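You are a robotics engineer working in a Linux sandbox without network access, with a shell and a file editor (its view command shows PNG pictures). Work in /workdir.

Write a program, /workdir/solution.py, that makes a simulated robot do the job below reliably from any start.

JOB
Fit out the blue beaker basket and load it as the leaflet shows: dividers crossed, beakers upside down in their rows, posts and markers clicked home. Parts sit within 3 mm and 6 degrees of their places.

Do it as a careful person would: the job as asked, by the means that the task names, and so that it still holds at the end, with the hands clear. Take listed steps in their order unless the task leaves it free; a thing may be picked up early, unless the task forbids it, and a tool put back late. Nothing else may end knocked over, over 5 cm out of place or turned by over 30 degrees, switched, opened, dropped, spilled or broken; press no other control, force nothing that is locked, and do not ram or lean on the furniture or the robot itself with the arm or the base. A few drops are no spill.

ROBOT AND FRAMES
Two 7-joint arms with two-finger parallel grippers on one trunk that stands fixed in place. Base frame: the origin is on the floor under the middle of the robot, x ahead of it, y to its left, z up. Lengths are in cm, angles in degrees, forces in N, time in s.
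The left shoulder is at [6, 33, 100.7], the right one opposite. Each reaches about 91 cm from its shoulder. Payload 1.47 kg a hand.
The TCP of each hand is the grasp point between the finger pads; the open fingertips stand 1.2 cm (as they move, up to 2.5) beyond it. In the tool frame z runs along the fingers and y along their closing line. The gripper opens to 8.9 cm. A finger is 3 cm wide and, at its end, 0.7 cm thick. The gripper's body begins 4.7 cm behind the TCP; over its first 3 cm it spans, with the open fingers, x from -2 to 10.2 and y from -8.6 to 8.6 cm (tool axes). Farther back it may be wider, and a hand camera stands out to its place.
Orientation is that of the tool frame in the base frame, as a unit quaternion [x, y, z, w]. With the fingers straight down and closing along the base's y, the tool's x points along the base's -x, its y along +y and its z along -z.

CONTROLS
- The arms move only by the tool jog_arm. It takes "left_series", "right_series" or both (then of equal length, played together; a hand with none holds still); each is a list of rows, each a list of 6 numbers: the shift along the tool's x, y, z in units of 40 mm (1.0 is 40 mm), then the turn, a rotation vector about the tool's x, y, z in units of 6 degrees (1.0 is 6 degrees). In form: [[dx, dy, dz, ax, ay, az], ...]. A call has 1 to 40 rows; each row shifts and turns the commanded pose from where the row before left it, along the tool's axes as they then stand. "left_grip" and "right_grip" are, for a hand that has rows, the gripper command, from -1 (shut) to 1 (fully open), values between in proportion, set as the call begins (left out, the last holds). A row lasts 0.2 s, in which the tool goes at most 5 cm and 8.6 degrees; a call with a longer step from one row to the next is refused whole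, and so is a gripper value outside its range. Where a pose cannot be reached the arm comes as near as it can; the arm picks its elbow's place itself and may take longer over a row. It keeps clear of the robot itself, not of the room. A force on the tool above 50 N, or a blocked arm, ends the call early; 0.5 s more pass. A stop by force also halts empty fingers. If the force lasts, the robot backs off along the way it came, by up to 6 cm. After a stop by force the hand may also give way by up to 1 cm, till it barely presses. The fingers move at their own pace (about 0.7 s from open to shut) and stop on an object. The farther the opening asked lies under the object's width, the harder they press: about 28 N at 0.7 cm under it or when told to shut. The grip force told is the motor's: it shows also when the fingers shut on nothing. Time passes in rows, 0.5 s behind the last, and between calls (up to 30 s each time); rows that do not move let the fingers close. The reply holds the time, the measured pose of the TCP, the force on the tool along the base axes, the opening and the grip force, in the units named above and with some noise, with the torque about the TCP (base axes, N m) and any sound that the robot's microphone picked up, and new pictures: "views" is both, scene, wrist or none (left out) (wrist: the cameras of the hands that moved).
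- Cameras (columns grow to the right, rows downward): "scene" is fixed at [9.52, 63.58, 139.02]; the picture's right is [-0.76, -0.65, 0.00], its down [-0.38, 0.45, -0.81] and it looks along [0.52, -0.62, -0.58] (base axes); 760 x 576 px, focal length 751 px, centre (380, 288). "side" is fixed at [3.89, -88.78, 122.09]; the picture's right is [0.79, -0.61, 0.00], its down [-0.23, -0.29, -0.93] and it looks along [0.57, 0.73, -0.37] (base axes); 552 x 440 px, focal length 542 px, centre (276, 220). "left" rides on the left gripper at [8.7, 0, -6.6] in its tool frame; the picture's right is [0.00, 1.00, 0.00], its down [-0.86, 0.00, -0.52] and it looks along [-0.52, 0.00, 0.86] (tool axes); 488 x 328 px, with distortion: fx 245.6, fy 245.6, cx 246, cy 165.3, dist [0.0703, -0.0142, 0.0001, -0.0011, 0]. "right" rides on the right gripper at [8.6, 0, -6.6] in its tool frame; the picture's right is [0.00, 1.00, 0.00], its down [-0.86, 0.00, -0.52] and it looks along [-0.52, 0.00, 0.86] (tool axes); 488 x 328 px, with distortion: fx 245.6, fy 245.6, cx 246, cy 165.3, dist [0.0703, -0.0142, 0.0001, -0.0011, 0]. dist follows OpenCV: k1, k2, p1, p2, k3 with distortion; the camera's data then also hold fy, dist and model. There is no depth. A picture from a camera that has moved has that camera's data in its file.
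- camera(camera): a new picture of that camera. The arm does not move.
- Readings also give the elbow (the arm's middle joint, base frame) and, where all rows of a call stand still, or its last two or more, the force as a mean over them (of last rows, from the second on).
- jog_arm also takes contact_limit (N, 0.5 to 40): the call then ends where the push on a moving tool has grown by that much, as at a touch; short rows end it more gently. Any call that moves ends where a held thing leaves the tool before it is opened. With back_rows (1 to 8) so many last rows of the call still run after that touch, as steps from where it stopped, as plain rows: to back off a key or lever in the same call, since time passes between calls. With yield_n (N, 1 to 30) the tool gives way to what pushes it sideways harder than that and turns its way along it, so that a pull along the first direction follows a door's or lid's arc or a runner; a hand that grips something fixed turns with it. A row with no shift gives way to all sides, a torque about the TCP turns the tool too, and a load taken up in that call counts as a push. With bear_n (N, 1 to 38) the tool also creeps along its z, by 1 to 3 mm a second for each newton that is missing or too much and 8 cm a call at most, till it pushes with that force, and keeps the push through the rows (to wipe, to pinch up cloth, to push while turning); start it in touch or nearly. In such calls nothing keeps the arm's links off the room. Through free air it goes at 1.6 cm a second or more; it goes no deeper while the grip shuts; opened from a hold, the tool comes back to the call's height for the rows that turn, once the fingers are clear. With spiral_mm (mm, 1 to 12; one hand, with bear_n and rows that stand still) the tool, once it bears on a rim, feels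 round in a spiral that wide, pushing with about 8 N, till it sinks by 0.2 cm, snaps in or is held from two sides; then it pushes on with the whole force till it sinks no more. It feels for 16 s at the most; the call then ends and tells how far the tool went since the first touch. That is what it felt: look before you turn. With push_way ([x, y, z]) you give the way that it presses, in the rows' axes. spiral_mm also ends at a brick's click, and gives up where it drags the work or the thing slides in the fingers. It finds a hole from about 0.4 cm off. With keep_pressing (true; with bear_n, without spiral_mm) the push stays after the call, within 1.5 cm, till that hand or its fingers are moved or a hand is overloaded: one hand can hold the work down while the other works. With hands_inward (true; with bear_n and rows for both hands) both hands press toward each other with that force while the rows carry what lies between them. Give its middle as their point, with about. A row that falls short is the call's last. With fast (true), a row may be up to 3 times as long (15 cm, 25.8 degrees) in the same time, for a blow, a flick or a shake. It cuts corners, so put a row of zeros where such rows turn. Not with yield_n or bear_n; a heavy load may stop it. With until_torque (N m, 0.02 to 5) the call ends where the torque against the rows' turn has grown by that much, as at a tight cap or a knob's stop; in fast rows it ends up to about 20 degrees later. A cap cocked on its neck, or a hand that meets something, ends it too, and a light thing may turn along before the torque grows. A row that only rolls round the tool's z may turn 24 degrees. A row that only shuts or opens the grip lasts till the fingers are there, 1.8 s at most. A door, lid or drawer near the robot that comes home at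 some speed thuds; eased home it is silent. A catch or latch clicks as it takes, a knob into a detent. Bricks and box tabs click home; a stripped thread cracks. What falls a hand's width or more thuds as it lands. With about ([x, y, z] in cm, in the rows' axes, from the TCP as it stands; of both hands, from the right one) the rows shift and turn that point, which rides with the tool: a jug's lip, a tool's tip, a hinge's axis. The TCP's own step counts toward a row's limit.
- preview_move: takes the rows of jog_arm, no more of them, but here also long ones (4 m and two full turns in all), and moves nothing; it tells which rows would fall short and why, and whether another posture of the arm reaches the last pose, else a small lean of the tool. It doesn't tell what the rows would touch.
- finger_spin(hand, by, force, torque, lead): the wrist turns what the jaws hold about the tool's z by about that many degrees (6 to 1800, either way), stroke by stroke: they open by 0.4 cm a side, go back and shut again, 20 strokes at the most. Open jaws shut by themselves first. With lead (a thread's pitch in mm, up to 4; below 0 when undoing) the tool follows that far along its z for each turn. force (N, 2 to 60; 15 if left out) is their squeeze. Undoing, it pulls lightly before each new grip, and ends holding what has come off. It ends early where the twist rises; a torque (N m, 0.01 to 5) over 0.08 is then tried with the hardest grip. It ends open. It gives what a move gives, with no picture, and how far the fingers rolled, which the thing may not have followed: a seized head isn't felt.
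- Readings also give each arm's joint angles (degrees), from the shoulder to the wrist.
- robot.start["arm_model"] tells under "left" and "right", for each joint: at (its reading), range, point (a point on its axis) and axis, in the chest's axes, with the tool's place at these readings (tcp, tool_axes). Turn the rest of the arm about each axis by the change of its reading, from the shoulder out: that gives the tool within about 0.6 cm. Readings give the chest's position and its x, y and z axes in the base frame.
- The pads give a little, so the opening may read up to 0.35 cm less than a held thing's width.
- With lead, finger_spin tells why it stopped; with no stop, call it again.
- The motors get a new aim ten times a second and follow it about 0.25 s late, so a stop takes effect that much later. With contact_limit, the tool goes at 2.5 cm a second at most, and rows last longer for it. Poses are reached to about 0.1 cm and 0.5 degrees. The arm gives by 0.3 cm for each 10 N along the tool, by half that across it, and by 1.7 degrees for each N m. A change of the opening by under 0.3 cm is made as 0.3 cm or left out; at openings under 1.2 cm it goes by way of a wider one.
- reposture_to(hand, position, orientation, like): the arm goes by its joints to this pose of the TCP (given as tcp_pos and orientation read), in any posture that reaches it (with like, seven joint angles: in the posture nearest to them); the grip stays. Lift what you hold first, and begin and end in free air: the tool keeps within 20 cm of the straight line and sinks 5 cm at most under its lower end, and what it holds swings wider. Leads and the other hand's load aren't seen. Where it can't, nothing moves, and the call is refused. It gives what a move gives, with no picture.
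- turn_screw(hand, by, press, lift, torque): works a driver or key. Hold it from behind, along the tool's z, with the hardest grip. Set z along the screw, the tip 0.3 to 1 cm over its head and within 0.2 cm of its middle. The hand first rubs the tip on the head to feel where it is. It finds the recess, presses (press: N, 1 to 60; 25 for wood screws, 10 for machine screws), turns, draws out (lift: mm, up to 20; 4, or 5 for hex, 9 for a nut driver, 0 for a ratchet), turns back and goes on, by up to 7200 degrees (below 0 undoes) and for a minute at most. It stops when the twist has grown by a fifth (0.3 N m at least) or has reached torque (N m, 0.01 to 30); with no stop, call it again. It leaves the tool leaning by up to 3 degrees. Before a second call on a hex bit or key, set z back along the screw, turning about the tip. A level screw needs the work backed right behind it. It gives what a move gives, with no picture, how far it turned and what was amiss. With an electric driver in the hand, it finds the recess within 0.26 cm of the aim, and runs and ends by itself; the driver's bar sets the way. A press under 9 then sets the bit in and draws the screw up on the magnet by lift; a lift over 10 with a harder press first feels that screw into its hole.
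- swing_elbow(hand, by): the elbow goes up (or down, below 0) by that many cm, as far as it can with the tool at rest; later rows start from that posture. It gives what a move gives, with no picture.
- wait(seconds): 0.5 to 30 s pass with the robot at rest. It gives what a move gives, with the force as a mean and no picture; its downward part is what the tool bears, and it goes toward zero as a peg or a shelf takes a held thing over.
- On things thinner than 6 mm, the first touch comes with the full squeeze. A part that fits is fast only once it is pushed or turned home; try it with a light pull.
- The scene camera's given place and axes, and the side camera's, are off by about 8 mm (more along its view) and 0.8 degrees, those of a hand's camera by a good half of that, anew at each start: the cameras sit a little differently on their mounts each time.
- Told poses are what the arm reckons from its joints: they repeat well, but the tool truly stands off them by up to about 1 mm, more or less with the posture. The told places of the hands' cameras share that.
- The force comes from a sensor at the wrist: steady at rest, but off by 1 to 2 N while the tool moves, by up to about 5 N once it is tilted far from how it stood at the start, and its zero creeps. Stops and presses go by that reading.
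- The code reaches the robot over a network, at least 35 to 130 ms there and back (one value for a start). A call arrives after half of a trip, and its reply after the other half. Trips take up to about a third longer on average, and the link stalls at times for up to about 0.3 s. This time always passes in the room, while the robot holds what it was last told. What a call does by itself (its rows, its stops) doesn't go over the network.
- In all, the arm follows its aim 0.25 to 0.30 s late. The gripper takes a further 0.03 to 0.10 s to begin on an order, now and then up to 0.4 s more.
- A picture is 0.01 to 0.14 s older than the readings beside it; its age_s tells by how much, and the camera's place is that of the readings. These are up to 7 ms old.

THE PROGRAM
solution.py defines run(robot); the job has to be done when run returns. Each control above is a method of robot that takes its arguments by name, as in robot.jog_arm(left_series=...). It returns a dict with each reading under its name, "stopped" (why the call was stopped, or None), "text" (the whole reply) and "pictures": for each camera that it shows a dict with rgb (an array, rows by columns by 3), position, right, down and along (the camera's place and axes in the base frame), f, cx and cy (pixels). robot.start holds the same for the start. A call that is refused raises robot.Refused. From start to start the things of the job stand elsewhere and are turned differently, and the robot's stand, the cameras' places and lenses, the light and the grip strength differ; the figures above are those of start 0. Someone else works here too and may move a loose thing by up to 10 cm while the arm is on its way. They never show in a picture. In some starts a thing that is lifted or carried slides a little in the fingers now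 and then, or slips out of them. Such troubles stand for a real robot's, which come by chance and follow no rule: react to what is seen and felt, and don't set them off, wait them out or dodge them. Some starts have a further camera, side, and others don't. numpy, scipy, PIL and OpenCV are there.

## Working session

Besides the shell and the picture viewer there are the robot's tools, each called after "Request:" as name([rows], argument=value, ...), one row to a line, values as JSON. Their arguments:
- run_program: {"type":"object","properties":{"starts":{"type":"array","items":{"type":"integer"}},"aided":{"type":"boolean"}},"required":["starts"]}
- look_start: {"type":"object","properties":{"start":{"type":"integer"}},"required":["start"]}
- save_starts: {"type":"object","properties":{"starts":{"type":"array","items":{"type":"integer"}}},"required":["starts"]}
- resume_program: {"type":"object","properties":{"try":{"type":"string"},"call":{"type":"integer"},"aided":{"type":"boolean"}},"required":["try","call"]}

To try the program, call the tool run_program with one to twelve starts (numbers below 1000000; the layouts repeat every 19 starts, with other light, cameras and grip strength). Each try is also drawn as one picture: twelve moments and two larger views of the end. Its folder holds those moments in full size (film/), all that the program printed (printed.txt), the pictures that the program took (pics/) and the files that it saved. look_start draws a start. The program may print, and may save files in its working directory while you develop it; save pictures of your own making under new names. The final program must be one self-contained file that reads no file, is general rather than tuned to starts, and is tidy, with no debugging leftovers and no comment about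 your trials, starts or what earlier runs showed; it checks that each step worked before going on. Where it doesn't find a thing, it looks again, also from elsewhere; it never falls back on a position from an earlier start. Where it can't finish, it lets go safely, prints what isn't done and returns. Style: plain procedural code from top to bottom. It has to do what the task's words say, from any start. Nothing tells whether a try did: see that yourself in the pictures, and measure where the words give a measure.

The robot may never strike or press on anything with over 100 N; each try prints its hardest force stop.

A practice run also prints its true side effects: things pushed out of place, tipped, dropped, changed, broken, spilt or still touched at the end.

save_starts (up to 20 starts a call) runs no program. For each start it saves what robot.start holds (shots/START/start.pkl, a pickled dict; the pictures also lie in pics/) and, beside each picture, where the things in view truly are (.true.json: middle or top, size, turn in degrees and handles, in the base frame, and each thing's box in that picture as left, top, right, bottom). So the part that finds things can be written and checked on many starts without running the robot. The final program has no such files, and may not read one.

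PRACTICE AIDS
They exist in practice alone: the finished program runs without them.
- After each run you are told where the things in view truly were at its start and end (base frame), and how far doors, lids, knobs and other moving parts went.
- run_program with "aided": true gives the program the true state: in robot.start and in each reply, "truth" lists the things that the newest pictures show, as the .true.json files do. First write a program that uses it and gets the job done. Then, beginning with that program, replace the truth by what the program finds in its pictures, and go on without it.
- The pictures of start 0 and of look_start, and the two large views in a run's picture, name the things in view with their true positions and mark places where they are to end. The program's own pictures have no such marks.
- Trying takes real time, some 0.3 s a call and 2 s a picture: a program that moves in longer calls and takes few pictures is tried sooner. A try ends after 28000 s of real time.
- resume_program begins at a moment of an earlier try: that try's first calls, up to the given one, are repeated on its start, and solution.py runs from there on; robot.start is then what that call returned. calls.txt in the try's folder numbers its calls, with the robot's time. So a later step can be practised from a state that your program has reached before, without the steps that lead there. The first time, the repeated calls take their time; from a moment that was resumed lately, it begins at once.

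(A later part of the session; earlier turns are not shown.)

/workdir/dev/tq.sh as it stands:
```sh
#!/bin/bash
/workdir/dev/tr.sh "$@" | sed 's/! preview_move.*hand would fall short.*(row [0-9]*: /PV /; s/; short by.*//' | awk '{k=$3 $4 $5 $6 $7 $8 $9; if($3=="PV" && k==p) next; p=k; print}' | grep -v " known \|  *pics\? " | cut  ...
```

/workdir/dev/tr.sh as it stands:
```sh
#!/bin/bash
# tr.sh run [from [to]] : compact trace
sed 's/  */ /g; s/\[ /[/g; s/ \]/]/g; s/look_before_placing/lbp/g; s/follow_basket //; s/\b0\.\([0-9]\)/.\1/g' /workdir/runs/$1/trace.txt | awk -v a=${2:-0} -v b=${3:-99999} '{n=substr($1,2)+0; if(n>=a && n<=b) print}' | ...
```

```bash
cd /workdir; dev/tq.sh 016_start93 | awk '/WORK post/{f=1} f' | grep -v "glide click\|heard\|WORK\|fit basket\|NO VIEW\|^[^ ]* [^ ]* \.[0-9]" | head -70; cat dev/mock.py
```

```text
[347 556s] TAKE green marker left tilt 30->30 yaw -50->-38 w 2.0 cost 2.8(.0) from [81.1 3.2 75.2] to [75.9 15.9 74.4]
[355 570s] fit take green marker q .85 [-.12 .15 0. 0. 0. 0.] 
[356 572s] glide take l 4 STOP err [-.06 -.35 6.37] F [-6.3 1.5 1.5] w 3.25
[357 573s] TROUBLE take the fingers met something
[357 573s] SAY post: the fingers met something
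[357 573s] FORGET recover green marker [81. 3.4 75.2]
[359 574s] glide <genexpr> l err [-.23 .13 -1.49] F [-20. 4.6 -9.1] w 3.07
[360 575s] glide <genexpr> l err [-.19 .11 -2.92] F [-23. 5.7 -12.5] w 3.04
[361 581s] glide <genexpr> l err [1.33 .91 .85] F [.4 -.4 .2] w 3.28
[414 697s] fit settle orange marker q .84 [-.05 -0. .09 -2.19 -.6 .24] 
[414 697s] settled [43.59 15.13 75.45] [-.43 .03 .9] 
[434 748s] fit settle green marker q .80 [-.04 .08 .1 0. 0. -1.1] 
[434 748s] settled [81.13 3.28 75.05] [0. 0. 1.] 
[434 748s] TAKE green marker left tilt 30->30 yaw -50->-38 w 2.0 cost 6.8(.2) from [81.1 3.3 75.1] to [75.9 15.9 74.4]
[442 789s] fit take green marker q .87 [.02 .04 0. .04 -.03 -.01] 
[443 791s] glide take l 4 STOP err [-.12 -.04 5.74] F [-.6 1.2 -.2] w 3.28
[444 792s] TROUBLE take the fingers met something
[444 792s] SAY post: the fingers met something
[444 792s] FORGET recover green marker [81.2 3.3 75.1]
[500 926s] fit settle green marker q .80 [-.02 .05 .02 0. 0. -.31] 
[500 926s] settled [81.19 3.23 75.] [0. 0. 1.] 
[500 926s] TAKE post right tilt 24->25 yaw -10->-70 w 1.9 cost 4.5(1.2) from [47.8 21.3 79.1] to [75.4 -18.3 76.]
[509 952s] fit take post q .82 [-.06 .54 0. 0. 0. -0.] 
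[511 958s] grip r 1.87 27.7
[512 960s] travel carry right no clear way within reach [74.96 -17.07 89.24]
[512 960s] TROUBLE put no clear way within reach
[512 960s] SAY post: no clear way within reach
[517 966s] glide lead r 3 STOP err [.02 -.02 2.81] F [-.4 .1 .4] w 1.87
[519 969s] FORGET recover post [47.8 21.3 80.8]
[550 1033s] upright post 1
[566 1075s] settled [47.59 23.2 79.74] [-.04 .33 .94] 
[566 1075s] TAKE post right tilt 26->45 yaw -95->120 w 1.9 cost 5.0(1.0) from [47.6 23.2 79.7] to [75.3 -18.2 76.]
[573 1095s] fit take post q .81 [.02 .16 -.01 1.52 .57 -.18] 
[575 1101s] grip r 1.87 28.1
[583 1113s] fit measure_in_hand post q .63 [.11 .01 -.28 -.02 .09 -.01] 
[584 1116s] glide lead r 10 STOP err [.08 .28 2.11] F [-.7 0. 1.1] w 1.87
[584 1116s] SEAT False off [.12 .25 2.42] F [-.7 0. 1.1] []
[589 1120s] fit measure_in_hand post q .62 [.01 0. -.14 -0. -.2 -0.] 
[590 1123s] glide lead r 10 err [-.08 -0. .06] F [.4 -.8 .5] w 1.87
[595 1131s] SEAT True off [.04 .04 -.24] F [-9.3 -2.8 22.6] ['snap']
[598 1135s] done put None
[598 1135s] TAKE post left tilt 15->15 yaw 120->130 w 1.9 cost 1.0(.0) from [47.7 34.5 79.] to [75.4 8. 76.]
[608 1150s] fit take post q .83 [-.15 .06 0. 0. 0. -0.] T [-.13 .03 -.05] tilt 0/0
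[610 1155s] grip l 1.87 27.6
[617 1164s] fit measure_in_hand post q .77 [-.01 -.01 -.03 -.06 .38 0.] T [-.04 .06 -.04] tilt 1/1
[618 1167s] glide lead l 10 STOP err [.11 -.07 1.93] F [-1.2 .4 -.5] w 1.87
[618 1167s] SEAT False off [.12 -.05 2.23] F [-1.2 .4 -.5] []
[621 1168s] fit measure_in_hand post q .72 [-0. -0. -.01 -.04 .17 0.] T [-.07 .09 -.11] tilt 0/1
[622 1172s] glide lead l 10 err [.04 -.03 -0.] F [-.3 .2 -.5] w 1.87
[627 1180s] SEAT True off [.41 -.19 -.04] F [-8.2 2.7 20.7] ['snap']
[630 1184s] done put None
[630 1184s] TAKE post left tilt 0->0 yaw 110->70 w 1.9 cost .5(.0) from [47.7 26.2 79.1] to [49. -18.2 76.]
[636 1190s] fit take post q .79 [-.18 -.12 0. 0. 0. 0.] 
[638 1196s] grip l 1.87 27.7
[644 1204s] fit measure_in_hand post q .75 [-.02 -0. .04 .04 .58 -0.] 
[645 1207s] glide lead l 10 STOP err [.02 -.06 2.04] F [-.1 -.2 -.3] w 1.87
[645 1207s] SEAT False off [.02 -.1 2.34] F [-.1 -.2 -.3] []
[648 1208s] fit measure_in_hand post q .75 [-0. -0. 0. .02 .15 -0.] 
[649 1211s] glide lead l 10 STOP err [-.04 -.09 1.99] F [-.3 -.2 -.3] w 1.87
[649 1211s] SEAT False off [-.03 -.08 2.29] F [-.3 -.2 -.3] []
[655 1218s] fit measure_in_hand post q .81 [-.11 -0. .08 -.07 -1.27 -0.] 
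[656 1222s] glide lead l 10 err [.04 -.02 -.02] F [-.5 -1.4 -.1] w 1.87
[660 1228s] SEAT True off [.21 -.21 .11] F [-6.6 5.4 20.5] ['snap']
[663 1232s] done put None
[663 1232s] TAKE post left tilt 0->0 yaw 120->89 w 1.9 cost .3(.0) from [47.7 30.2 79.1] to [49.5 8.3 76.]
[671 1244s] fit take post q .86 [-.15 -0. 0. 0. 0. 0.] T [-.05 -.06 -.02] tilt 0/0
[673 1250s] grip l 1.87 27.8
[678 1256s] fit measure_in_hand post q .80 [-0. -.01 .12 -.08 .19 -0.] T [-.03 -.02 .05] tilt 0/0
[679 1258s] glide lead l 10 STOP err [.1 .01 2.12] F [-.4 -.9 0.] w 1.87
[679 1258s] SEAT False off [.1 0. 2.42] F [-.4 -.9 0.] []
exec(open('dev/off2.py').read())
class Mock:
    class Refused(Exception): pass
    def __init__(s,job): s.job=job; s.pose={h:tool(job,h) for h in HANDS}; s.rows=0; s.path=[]; s.w={h:opening(job,h) for h in HANDS}
    def reply(s):
        r={'stopped':None,'text':''}
        for h in HANDS:
            r[h+'_tcp_pos']=s.pose[h][:3,3].tolist(); r[h+'_orientation']=Rotation.from_matrix(s.pose[h][:3,:3]).as_quat().tolist(); r[h+'_width']=s.w[h]; r[h+'_ft_force']=[0,0,0]
        return r
    def jog_arm(s,**k):
        for h in HANDS:
            for row in k.get(h+'_series',[]):
                s.pose[h]=s.pose[h]@nudge(np.array(row)*[4,4,4,6,6,6]); s.rows+=1
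                t=s.job['held'][h]
                if t is not None: s.path.append(apply(s.pose[h]@t['in hand'],middle(t)))
            if h+'_grip' in k: s.w[h]=(k[h+'_grip']+1)/2*FULL_OPEN
        return s.reply()
    def preview_move(s,**k): return {'text':''}
    def reposture_to(s,hand,position,orientation,like):
        s.pose[hand]=shift(*position); s.pose[hand][:3,:3]=Rotation.from_quat(orientation).as_matrix(); return s.reply()
```

```bash
cd /workdir && ls && wc -l src/*.py && cat src/a_head.py src/b_move.py
```

```text
dev
old
pics
runs
shots
solution.py
src
start0
v
   309 src/a_head.py
   236 src/b_move.py
   253 src/c_see.py
   281 src/d_find.py
   261 src/e_plan.py
   228 src/f_look.py
   438 src/g_work.py
  2006 total
"""Fit out the blue beaker basket and load it as its leaflet shows.

Every thing is modelled as a few convex solids. The same solids serve to find a thing (their outline is
fitted to the edges in the hand cameras' pictures) and to keep the hands clear of it. Lengths are in cm,
angles in degrees, and a pose is a 4 x 4 matrix in the robot's base frame.
"""
import functools
import itertools

import cv2
import numpy as np
from scipy.optimize import least_squares
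from scipy.spatial import ConvexHull
from scipy.spatial.transform import Rotation

HANDS = ("left", "right")
BEAKERS = ("red beaker", "white beaker", "steel beaker")
DIVIDERS = ("white divider", "yellow divider")
MARKERS = ("orange marker", "green marker")
PARTS = BEAKERS + ("post",) + DIVIDERS[::-1] + MARKERS

# The basket's frame: origin on the table under the middle of the floor grid, studs toward -x.
FLOOR, WALL_TOP, WALL_IN, WALL_OUT = 0.5, 4.52, 12.13, 12.49
GROOVE, CELL, SOCKET, POST_FOOT = 4.0, 8.05, 13.15, 2.0
STUD_X, STUD_Y, TAB_TOP, STUD_TOP = -13.95, 7.0, 3.0, 4.07

HEIGHT = {"red beaker": 9.5, "white beaker": 8.5, "steel beaker": 7.6, "white divider": 5.4,
          "yellow divider": 5.4, "post": 9.0, "orange marker": 2.2, "green marker": 2.2}
TALLEST = 11.5
GRID_BARS = 24
TABLE_DEPTH, TABLE_LENGTH = 44.0, 102.0

# The arm: from the TCP to the wrist's cross link, that link, and from there to the shoulder when stretched.
HAND_LENGTH, WRIST_LINK, STRETCH = 24.7, 7.6, 64.8
FULL_OPEN = 8.9
MOST_TRIES = 8
NO_WAY = "no clear way within reach"


# ---------------------------------------------------------------- poses

def shift(x=0.0, y=0.0, z=0.0):
    pose = np.eye(4)
    pose[:3, 3] = x, y, z
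    return pose


def turn(axis, degrees):
    pose = np.eye(4)
    pose[:3, :3] = Rotation.from_euler(axis, degrees, degrees=True).as_matrix()
    return pose


def nudge(steps):
    """The pose for a shift and a rotation vector, given as six numbers; or many such poses."""
    flat = np.array(steps, float).reshape(-1, 6)
    poses = np.tile(np.eye(4), (len(flat), 1, 1))
    poses[:, :3, :3] = Rotation.from_rotvec(flat[:, 3:], degrees=True).as_matrix()
    poses[:, :3, 3] = flat[:, :3]
    return poses.reshape(np.shape(steps)[:-1] + (4, 4))


def as_step(pose):
    return np.r_[pose[:3, 3], Rotation.from_matrix(pose[:3, :3]).as_rotvec(degrees=True)]


def inverse(pose):
    return np.linalg.inv(pose)


def apply(pose, points):
    return np.asarray(points) @ pose[:3, :3].T + pose[:3, 3]


def apply_each(poses, points):
    poses = np.asarray(poses)
    return points @ poses[:, :3, :3].transpose(0, 2, 1) + poses[:, None, :3, 3]


def raised(pose, by):
    return shift(z=by) @ pose


def unit(vectors):
    return vectors / (np.linalg.norm(vectors, axis=-1, keepdims=True) + 1e-12)


def heading(pose):
    """The turn of a pose about the vertical, told by its y axis."""
    return np.degrees(np.arctan2(-pose[0, 1], pose[1, 1]))


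def lean(pose):
    return np.degrees(np.arccos(np.clip(pose[2, 2], -1, 1)))


def apart(first, second):
    """The angle between some directions and others."""
    return np.degrees(np.arccos(np.clip(np.sum(first * second, -1), -1, 1)))


def pointing(yaw, pitch):
    """Fingers down, closing along y; pitched so that the tips lead and the camera trails; then yawed."""
    return turn("z", yaw) @ turn("y", 180 - pitch)


# ---------------------------------------------------------------- shapes

def solid(corners, spacing=0.4):
    """A convex solid: its face planes, and samples along its edges with the normals of the two faces."""
    corners = np.asarray(corners, float)
    hull = ConvexHull(corners)
    samples = []
    for face, (triangle, neighbours) in enumerate(zip(hull.simplices, hull.neighbors)):
        for k, other in enumerate(neighbours):
            first, second = hull.equations[face, :3], hull.equations[other, :3]
            if other > face and first @ second < 0.99999:
                a, b = corners[np.delete(triangle, k)]
                length = np.linalg.norm(b - a)
                count = max(1, round(np.linalg.norm((b - a) / spacing)))
                samples += [(a + (i + 0.5) / count * (b - a), (b - a) / length, first, second) for i in range(count)]
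    return {"planes": np.unique(hull.equations.round(5), axis=0), "edges": np.array(samples),
            "triangles": corners[hull.simplices], "low": corners.min(0), "high": corners.max(0)}


def box(xs, ys, zs, spacing=0.4):
    return solid(list(itertools.product(xs, ys, zs)), spacing)


def revolved(profile, x=0.0, y=0.0, sides=40, spacing=0.3):
    angles = np.arange(sides) * 2 * np.pi / sides
    return solid([(x + r * np.cos(a), y + r * np.sin(a), z) for r, z in profile for a in angles], spacing)


def basket_shape():
    parts = []
    for bar in np.arange(-11, 12, 2):
        across, along = (bar - 0.3, bar + 0.3), (-12, 12)
        parts += [box(across, along, (0.08, FLOOR), 2 / 3), box(along, across, (0.08, FLOOR), 2 / 3)]
    for side in (-1, 1):
        across, along = (side * WALL_IN, side * WALL_OUT), (-WALL_OUT, WALL_OUT)
        parts += [box(across, along, (0.1, WALL_TOP)), box(along, across, (0.1, WALL_TOP)),
                  box((-14.97, -WALL_OUT), (side * STUD_Y - 1.1, side * STUD_Y + 1.1), (2.35, TAB_TOP), 0.3),
                  revolved([(0.35, TAB_TOP), (0.35, STUD_TOP)], STUD_X, side * STUD_Y, 8)]
        parts += [revolved([(1.2, 0.1), (1.2, WALL_TOP)], side * SOCKET, y, 24)
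                  for y in (-SOCKET, SOCKET)]
    return parts


def divider_shape(slots_up):
    outline = [(12.03, 0), (12.03, 5.0), (11.63, 5.4)]
    return [solid([(side * x, y, z if slots_up else 5.4 - z) for x, z in outline
                   for side in (-1, 1) for y in (-0.15, 0.15)], np.array([0.6, 1.0, 0.15]))]


def prism(section, ys, spacing):
    return solid([(x, y, z) for x, z in section for y in ys], spacing)


# The table's origin is its front left corner, the leaflet's the lower left corner of its page. That of the rack,
# the tray and the holder lies amid the feet of the parts that wait on them. The wall includes its fittings and,
# left of the table, a door's handle.
LEAFLET_PAGE = [prism(((0, 0), (14.4, 26.7), (14.5, 26.7), (0.1, 0)), (0, -42.4), 1.0)]
SHAPES = {
    "basket": basket_shape(),
    "white divider": divider_shape(True),
    "yellow divider": divider_shape(False),
    "post": [revolved([(0.93, 2.5), (0.93, 8.9), (0.84, 9.0)], sides=24, spacing=0.2),
             revolved([(0.5, 0), (0.67, 0.2), (0.67, 2.5)], sides=24, spacing=0.2)],
    "table": [box((0, TABLE_DEPTH), (-TABLE_LENGTH, 0), (-2.0, 0), 1.5)],
    "wall": [box((TABLE_DEPTH - out, 99), ys, zs, 99) for out, ys, zs in
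             ((0, (-200, 100), (-99, 36)), (2, (-200, 100), (36, 99)), (6, (8, 100), (-99, 99)))],
    "leaflet": [prism(((-0.5, 0), (13.7, 27), (15.6, 27), (1.2, 0)), (0.15, -42.8), 1.0),
                box((0, 18.5), (0, -42.4), (0, 0.2), 1.0)],
    "rack": [box((-7.5, 7.5), (-10, 10), (-0.6, -0.1))]
    + [box((x - 0.55, x + 0.55), (y - 0.6, y + 0.6), (0, 2.0)) for x in (-6, -2, 2, 6) for y in (-8.5, 8.5)],
    "tray": [box((-13.3, 13.3), (-12.3, 12.3), (-0.4, -0.1))]
    + [box((12.9 * side, 13.4 * side), (-12.3, 12.3), (-0.4, 0.8)) for side in (-1, 1)]
    + [box((-13.3, 13.3), (11.9 * side, 12.4 * side), (-0.4, 0.8)) for side in (-1, 1)],
    "holder": [box((-3, 3), (-15.3, 8.7), (-0.6, -0.1))]
    + [revolved([(1.1, 0), (1.1, 1.8)], 0, y, 12) for y in (-6.3, -2.1, 2.1, 6.3)],
}
for name in BEAKERS:
    SHAPES[name] = [revolved([(3.12, 0), (2.305, HEIGHT[name] - 0.15), (2.18, HEIGHT[name])])]
for name in MARKERS:
    SHAPES[name] = [revolved([(0.93, 0), (0.99, 0.08), (0.99, 2.02), (0.83, 2.2)], sides=24, spacing=0.15)]


def new_thing(kind, pose, shape=None):
    return {"kind": kind, "pose": pose, "shape": shape or SHAPES[kind]}


def without(things, *skip):
    return [thing for thing in things if not any(thing is skipped for skipped in skip)]


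def family(kind):
    return kind.split()[-1]


def middle(thing):
    """The middle of a thing, in its own frame."""
    return (np.min([part["low"] for part in thing["shape"]], 0) + np.max([part["high"] for part in thing["shape"]], 0)) / 2


def position(thing):
    return apply(thing["pose"], middle(thing))


def upside_down(kind):
    return shift(z=HEIGHT[kind]) @ turn("x", 180)


def fingertips(width):
    """How far the fingertips stand beyond the TCP: the fingers swing forward as they close."""
    return 1.2 + np.sqrt(5.5 ** 2 - (width / 2 - 0.9) ** 2) - 4.2


@functools.cache
def finger_shape(width):
    tip, pad = fingertips(width), width / 2
    parts = []
    for side in (-1, 1):
        blade = [(1.25, 0, 0), (1.25, 0.7, 0), (1.5, 0, 0.3), (1.5, 0.7, 0.3), (1.5, 0, 4.0), (1.5, 1.1, 4.0)]
        knuckle = [(1.5, 0.2, 4.0), (1.5, 1.6, 3.9), (1.2, 3.1, 5.5), (1.2, 3.2, 6.7), (1.5, 0.5, 5.5)]
        link = [(0.8, 3.2, 5.6), (0.8, 4.15, 7.6), (0.8, 4.0, 9.5), (0.8, 0.8, 7.0)]
        parts += [solid([(k * x, side * (pad + y), tip - z) for x, y, z in corners for k in (-1, 1)])
                  for corners in (blade, knuckle, link)]
    return parts


def palm_shape():
    """The gripper's body, the box on its back, the camera with its bracket, and the wrist."""
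    body = [(k * x, side * y, z) for x, y, z in ((2.0, 3.5, -4.7), (3.4, 5.3, -9.0), (3.8, 4.2, -15.0))
            for k in (-1, 1) for side in (-1, 1)]
    mount = shift(8.7, 0, -6.6) @ turn("y", -31)
    camera = apply(mount, list(itertools.product((-1.5, 1.5), (-1.6, 1.6), (-2.2, 0.9))))
    bracket = [(x, y, z + k) for x, z in ((3.0, -11.5), (9.0, -7.8)) for y in (-0.6, 0.6) for k in (-0.6, 0.6)]
    return [solid(body), box((-6.3, -3.0), (-2.2, 2.2), (-12.5, -7.0)), solid(camera), solid(bracket),
            revolved([(4.6, -15.0), (4.6, -30.0)], sides=12)]


def body_points(thing, count):
    """Some points just under a thing's surface, in its own frame."""
    triangles = np.concatenate([part["triangles"] for part in thing["shape"]])
    chance = np.random.default_rng(0)
    area = np.linalg.norm(np.cross(triangles[:, 1] - triangles[:, 0], triangles[:, 2] - triangles[:, 0]), axis=1)
    chosen = triangles[chance.choice(len(area), count, p=area / area.sum())]
    points = np.einsum("nk,nkj->nj", chance.dirichlet((1, 1, 1), count), chosen)
    return middle(thing) + 0.85 * (points - middle(thing))


def skin(parts, spacing=0.9):
    """Points spread over the surface of some solids, their corners and edges included."""
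    points = []
    for a, b, c in np.concatenate([part["triangles"] for part in parts]):
        n = int(np.ceil(max(np.linalg.norm(a - b), np.linalg.norm(b - c), np.linalg.norm(c - a)) / spacing))
        points += [(i * a + j * b + (n - i - j) * c) / n for i in range(n + 1) for j in range(n + 1 - i)]
    points = np.r_[np.concatenate([part["triangles"].reshape(-1, 3) for part in parts]), points]
    return points[np.unique(np.round(points / (0.7 * spacing)), axis=0, return_index=True)[1]]


PALM = palm_shape()
PALM_SKIN = np.r_[skin(PALM[:4], 1.1), skin(PALM[4:], 2.0)]


@functools.cache
def hand_skin(width):
    return np.r_[skin(finger_shape(width), 0.7), PALM_SKIN]


@functools.cache
def part_skin(kind):
    return skin(SHAPES[kind], 0.6)


def hand_at(pose, width):
    return new_thing("hand", pose, finger_shape(round(width, 1)) + PALM)


def gaps(points, things, far=2.5):
    """For each point, how far it is from the nearest of the things (at most `far`; below 0 inside one)."""
    flat = points.reshape(-1, 3)
    gap = np.full(len(flat), far)
    bounds = flat.min(0, initial=np.inf) - far, flat.max(0, initial=-np.inf) + far
    for thing in things:
        lows, highs = (np.array([part[end] for part in thing["shape"]]) for end in ("low", "high"))
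        centre = apply(thing["pose"], (lows.min(0) + highs.max(0)) / 2)
        half = np.abs(thing["pose"][:3, :3]) @ (highs.max(0) - lows.min(0)) / 2
        if (centre + half < bounds[0]).any() or (centre - half > bounds[1]).any():
            continue
        near = np.flatnonzero(flat[:, 2] < centre[2] + half[2] + far)
        for axis in (0, 1):
            near = near[np.abs(flat[near, axis] - centre[axis]) < half[axis] + far]
        local = (flat[near] - thing["pose"][:3, 3]) @ thing["pose"][:3, :3]
        reached = (lows - far < local.max(0, initial=-np.inf)).all(1) & (highs + far > local.min(0, initial=np.inf)).all(1)
        for part in itertools.compress(thing["shape"], reached):
            close = np.flatnonzero(local[:, 2] < part["high"][2] + far)
            close = close[((local[close] > part["low"] - far) & (local[close] < part["high"] + far)).all(1)]
            if len(close):
                distance = (local[close] @ part["planes"][:, :3].T + part["planes"][:, 3]).max(1)
                gap[near[close]] = np.minimum(gap[near[close]], distance)
    return gap.reshape(points.shape[:-1])


def clearances(poses, points, things, far=2.5):
    """For each pose of a body given by its points, its gap to the things."""
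    return gaps(apply_each(poses, points), things, far).min(1)


# ---------------------------------------------------------------- moving the arms

def note(job, reply):
    """Keep a reply's readings and whatever was heard, and let held things follow the hands."""
    job["readings"].update(reply)
    job["heard"] += " " + str(reply.get("heard", ""))
    for hand, thing in job["held"].items():
        if thing is not None:
            thing["pose"] = tool(job, hand) @ thing["in hand"]
    return reply


def tool(job, hand):
    pose = shift(*job["readings"][hand + "_tcp_pos"])
    pose[:3, :3] = Rotation.from_quat(job["readings"][hand + "_orientation"]).as_matrix()
    return pose


def opening(job, hand):
    return job["readings"][hand + "_width"]


def force(job, hand):
    return np.array(job["readings"][hand + "_ft_force"])


def rows_through(start, poses, step, angle):
    """Rows for jog_arm that lead straight from pose to pose."""
    rows = []
    for goal in poses:
        way = as_step(inverse(start) @ goal)
        count = max(1, int(np.ceil(max(np.linalg.norm(way[:3]) / step, np.linalg.norm(way[3:]) / angle))))
        for k in range(count):
            along = Rotation.from_rotvec(-way[3:] * k / count, degrees=True).apply(way[:3] / count)
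            rows.append(np.r_[along / 4, way[3:] / count / 6].tolist())
        start = goal
    return rows


def jog(job, hand, rows, **options):
    return note(job, job["robot"].jog_arm(**{hand + "_series": rows}, **options))


def glide(job, hand, poses, step=3.0, **options):
    """Lead the tool through some poses. Tells why it stopped short, or None."""
    rows = rows_through(job["aim"][hand], poses, step, 7.0)
    stopped = None
    while rows and not stopped:
        reply = jog(job, hand, rows[:40], **options)
        stopped = reply["stopped"] or ("fell short" if "short" in reply["text"] else None)
        rows = rows[40:]
    job["aim"][hand] = poses[-1]
    miss = as_step(inverse(poses[-1]) @ tool(job, hand))
    off_aim = np.linalg.norm(miss[:3]) > 0.3 or np.linalg.norm(miss[3:]) > 1.2
    if stopped or (off_aim and np.linalg.norm(force(job, hand)) < 4):
        job["aim"][hand] = tool(job, hand)
    return stopped


def set_fingers(job, hand, width):
    jog(job, hand, [[0.0] * 6], **{hand + "_grip": float(np.clip(2 * width / FULL_OPEN - 1, -1, 1))})
    return opening(job, hand)


def in_reach(job, hand, poses):
    """Whether the arm, from its present posture, can follow a path."""
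    rows = rows_through(job["aim"][hand], poses, 60.0, 60.0)
    try:
        return "fall short" not in job["robot"].preview_move(**{hand + "_series": rows})["text"]
    except job["robot"].Refused:
        return False


def arm_strain(job, hand, poses):
    """For each pose: how much the arm could still stretch, how far it is from being folded up, the wrist's
    bearing from the shoulder, and the hand's roll from the stop where its camera faces the shoulder."""
    poses = np.asarray(poses)
    axis = poses[:, :3, 2]
    arm = poses[:, :3, 3] - HAND_LENGTH * axis - job["shoulder"][hand]
    along = (arm * axis).sum(1)
    across = np.linalg.norm(arm - along[:, None] * axis, axis=1)
    span = np.hypot(across - WRIST_LINK, along)
    bearing = np.degrees(np.arctan2(arm[:, 1], arm[:, 0]))
    roll = (np.degrees(np.arctan2(-poses[:, 0, 1], poses[:, 1, 1])) - bearing) % 360
    return STRETCH - span, np.minimum(span - 15, np.hypot(arm[:, 0], arm[:, 1]) - 14), bearing, roll


def arm_cost(job, hand, poses):
    """A penalty for poses near the limits of the arm; infinite beyond them."""
    stretch, fold, _, roll = arm_strain(job, hand, poses)
    to_stop = np.minimum(roll, 360 - roll)
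    to_other_arm = np.linalg.norm(np.asarray(poses)[:, :2, 3] - job["shoulder"][other(hand)][:2], axis=1)
    cost = (0.15 * np.maximum(3 - stretch, 0) ** 2 + 0.02 * np.maximum(8 - fold, 0) ** 2
            + 0.004 * np.maximum(25 - to_stop, 0) ** 2 + 0.05 * np.maximum(27 - to_other_arm, 0) ** 2)
    return np.where((stretch < 0.3) | (fold < 0) | (to_stop < 7), np.inf, cost)


def present_roll(job, hand):
    wrist = job["readings"][hand + "_joint angles"][6]
    guess = 180 + wrist if hand == "left" else 180 - wrist
    roll = arm_strain(job, hand, [job["aim"][hand]])[3][0]
    return roll + 360 * round((guess - roll) / 360)


def keep_over_table(job, hand, path):
    """Draw a path in from the table's front edge, so that what the hand carries would stay on it if it fell."""
    thing, inward = job["held"][hand], job["table"]["pose"][:3, 0]
    insets = (apply_each(path @ thing["in hand"], middle(thing)[None])[:, 0] - job["table"]["pose"][:3, 3]) @ inward
    path[1:-1, :3, 3] += np.outer(np.maximum(min(3.6 + HEIGHT[thing["kind"]] / 2, insets[[0, -1]].max() + 3) - insets, 0), inward)[1:-1]


def routes(job, hand, start, goal, points, things, floor):
    """Ways up, across and down that keep the hand's points clear of the things, the lowest above `floor` and the
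    straightest first. The hand rolls the way round that its wrist allows. Each is told by its poses across."""
    _, _, bearing, roll = arm_strain(job, hand, [start, goal])
    spin = roll[1] - present_roll(job, hand) + bearing[1] - bearing[0]
    tilts = [turn("z", -heading(pose)) @ shift(*-pose[:3, 3]) @ pose for pose in (start, goal)]
    tilt = as_step(inverse(tilts[0]) @ tilts[1])
    distance = np.linalg.norm(goal[:2, 3] - start[:2, 3])
    count = int(max(distance / 16, abs(spin) / 50, np.linalg.norm(tilt) / 50)) + 1
    shares = np.linspace(0, 1, 9)
    timings = {0: shares, 2: 1 - (1 - shares) ** 2, 2.1: shares ** 2}
    bow = np.minimum(1, 4 * np.minimum(shares, 1 - shares))
    carrying = job["held"][hand] is not None
    choices = itertools.product(np.arange(0, 24, 1.0), (0, 5, -5, 10, 18), timings)
    for rise, back, timing in sorted(choices, key=lambda o: o[0] + (1.0 if carrying else 0.5) * abs(o[1]) + o[2]):
        ends = np.array([start[:3, 3], goal[:3, 3]])
        ends[:, 2] = np.maximum(ends[:, 2], floor + rise)
        across = nudge(np.outer(timings[timing], (0, 0, 0, 0, 0, spin))) @ turn("z", heading(start)) @ tilts[0]
        across = across @ nudge(np.outer(timings[timing], tilt))
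        across[:, :3, 3] = ends[0] + shares[:, None] * (ends[1] - ends[0]) - np.outer(bow, (back, 0, 0))
        if carrying and distance > 5:
            keep_over_table(job, hand, across)
        legs = np.array([as_step(step) for step in inverse(across[:-1]) @ across[1:]])
        path = np.r_[(across[:-1, None] @ nudge(legs[:, None] * np.arange(count)[:, None] / count)).reshape(-1, 4, 4), across[-1:]]
        stretch, fold = arm_strain(job, hand, path)[:2]
        if min(stretch.min(), fold.min()) < min(0, stretch[0], fold[0]) or clearances(path, points[::12], things).min() < 0.2:
            continue
        room, along = clearances(path, points, things), np.linspace(0, 4, len(path))
        wanted = np.minimum(1.3, np.minimum(room[0] + along, room[-1] + along[::-1]) - 0.05)
        higher = clearances(raised(path[[0, -1]], 1.5), points, things)
        if (room >= wanted).all() and (room[[0, -1]] > np.clip(higher - 0.6, 0.2, 1.2)).all():
            plain = not back and not timing and distance < 5 and abs(spin) < 25 and np.linalg.norm(tilt) < 25
            yield list(across[::8 if plain else 1])


def load_points(job, hand):
    """The hand's points, with those of what it holds."""
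    points = hand_skin(round(opening(job, hand), 1))
    thing = job["held"][hand]
    if thing is not None:
        points = np.r_[points, apply(thing["in hand"], part_skin(thing["kind"]))]
    return points


def obstacles(job, hand):
    """What a hand has to keep clear of."""
    return without(job["things"], job["held"][hand]) + [hand_at(tool(job, other(hand)), opening(job, other(hand)))]


def way_out(job, hand, pose, points, things):
    """Where the hand is close to something, a pose with more room a short straight way off, best of all upward."""
    room = clearances([pose], points, things)[0]
    if room > 1.3:
        return pose
    ways = unit(np.array([(0, 0, 1)] + [(np.cos(a), np.sin(a), up) for up in (1, 0) for a in np.arange(12) * np.pi / 6]))
    poses = nudge(np.c_[ways, 0 * ways][:, None] * np.arange(1, 7)[:, None]) @ pose
    rooms = clearances(poses.reshape(-1, 4, 4), points, things, 1.5).reshape(len(ways), -1)
    usable = np.minimum.accumulate((rooms > room - 0.05) & (arm_strain(job, hand, poses.reshape(-1, 4, 4))[0].reshape(rooms.shape) > 0.2), 1)
    rooms = np.maximum.accumulate(np.where(usable, rooms, room), 1)
    best = (rooms.sum(1) + ways[:, 2]).argmax()
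    return poses[best, rooms[best].argmax()] if rooms[best].max() > room + 0.2 else pose


def travel(job, hand, goal):
    """Take the hand to a pose by a clear way: above everything if it is empty, and low if it carries something.
    Tells what went wrong, or None."""
    start, points, things = job["aim"][hand], load_points(job, hand), obstacles(job, hand)
    far = np.linalg.norm(goal[:3, 3] - start[:3, 3]) > 3
    first, last = (way_out(job, hand, pose, points, things) if far else pose for pose in (start, goal))
    floors = [min(first[2, 3], last[2, 3])]
    if job["held"][hand] is None:
        hanging = max(pose[2, 3] - apply(pose, points)[:, 2].min() for pose in (start, goal))
        floors.insert(0, max(floors[0], job["level"] + TALLEST + hanging))
    for floor in floors:
        for across in itertools.islice(routes(job, hand, first, last, points, things, floor), 0, 9, 3):
            if in_reach(job, hand, [first, *across, last, goal]):
                legs = zip(([first], across[:1], across[1:], [last], [goal]), (start, first, across[0], across[-1], last))
                legs = [leg for leg, before in legs if not np.allclose(leg[-1], before, atol=0.01)]
                return next(filter(None, (glide(job, hand, leg) for leg in legs)), None)
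    return NO_WAY


def park_pose(job, hand, roll):
    side = 1 if hand == "left" else -1
    place = job["shoulder"][hand] + (27, 14 * side, 4)
    return shift(*place) @ pointing(np.degrees(np.arctan2(14 * side, 27)) + roll, 0)


def park(job, hand, roll=None):
    """Draw an empty hand back to its own side. If its arm has strayed from its plain posture, elbow up,
    or is to have another roll, put that right."""
    present = float(np.clip(present_roll(job, hand), 35, 325))
    goal = park_pose(job, hand, present)
    stuck = np.linalg.norm(goal[:3, 3] - tool(job, hand)[:3, 3]) > 3 and travel(job, hand, goal)
    if not stuck and (roll or abs(job["readings"][hand + "_joint angles"][2]) > 40):
        roll = roll or present
        goal = park_pose(job, hand, roll)
        like = [-27, -35, 0, 135, 0, 80, roll - 180 if hand == "left" else 180 - roll]
        try:
            note(job, job["robot"].reposture_to(hand=hand, position=goal[:3, 3].tolist(), like=like,
                                                orientation=Rotation.from_matrix(goal[:3, :3]).as_quat().tolist()))
            job["aim"][hand] = tool(job, hand)
        except job["robot"].Refused:
            pass


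def other(hand):
    return HANDS[1 - HANDS.index(hand)]


def go_and_face(job, hand, point, distance, yaw, pitch=0.0):
    """Aim the hand's camera at a point from about that direction. Tells whether it got there."""
    poses, costs = [], []
    for d_yaw, d_pitch, scale in itertools.product(range(-60, 61, 15), range(-20, 31, 10), (1.0, 0.85, 1.2)):
        pose = pointing(yaw + d_yaw, pitch + d_pitch)
        camera = pose @ job["mount"][hand]
        sight = camera[:3, 2] - 0.08 * camera[:3, 1]
        poses.append(shift(*(np.asarray(point) - scale * distance * sight - camera[:3, 3])) @ pose)
        costs.append((d_yaw / 30) ** 2 + (d_pitch / 15) ** 2 + 4 * abs(scale - 1))
    costs = costs + arm_cost(job, hand, poses)
    order = [k for k in np.argsort(costs) if np.isfinite(costs[k])]
    points = load_points(job, hand)
    clear = (k for k in order if clearances([poses[k]], points, obstacles(job, hand))[0] > 2.0)
    return any(travel(job, hand, poses[k]) is None for k in itertools.islice(clear, 6))
```

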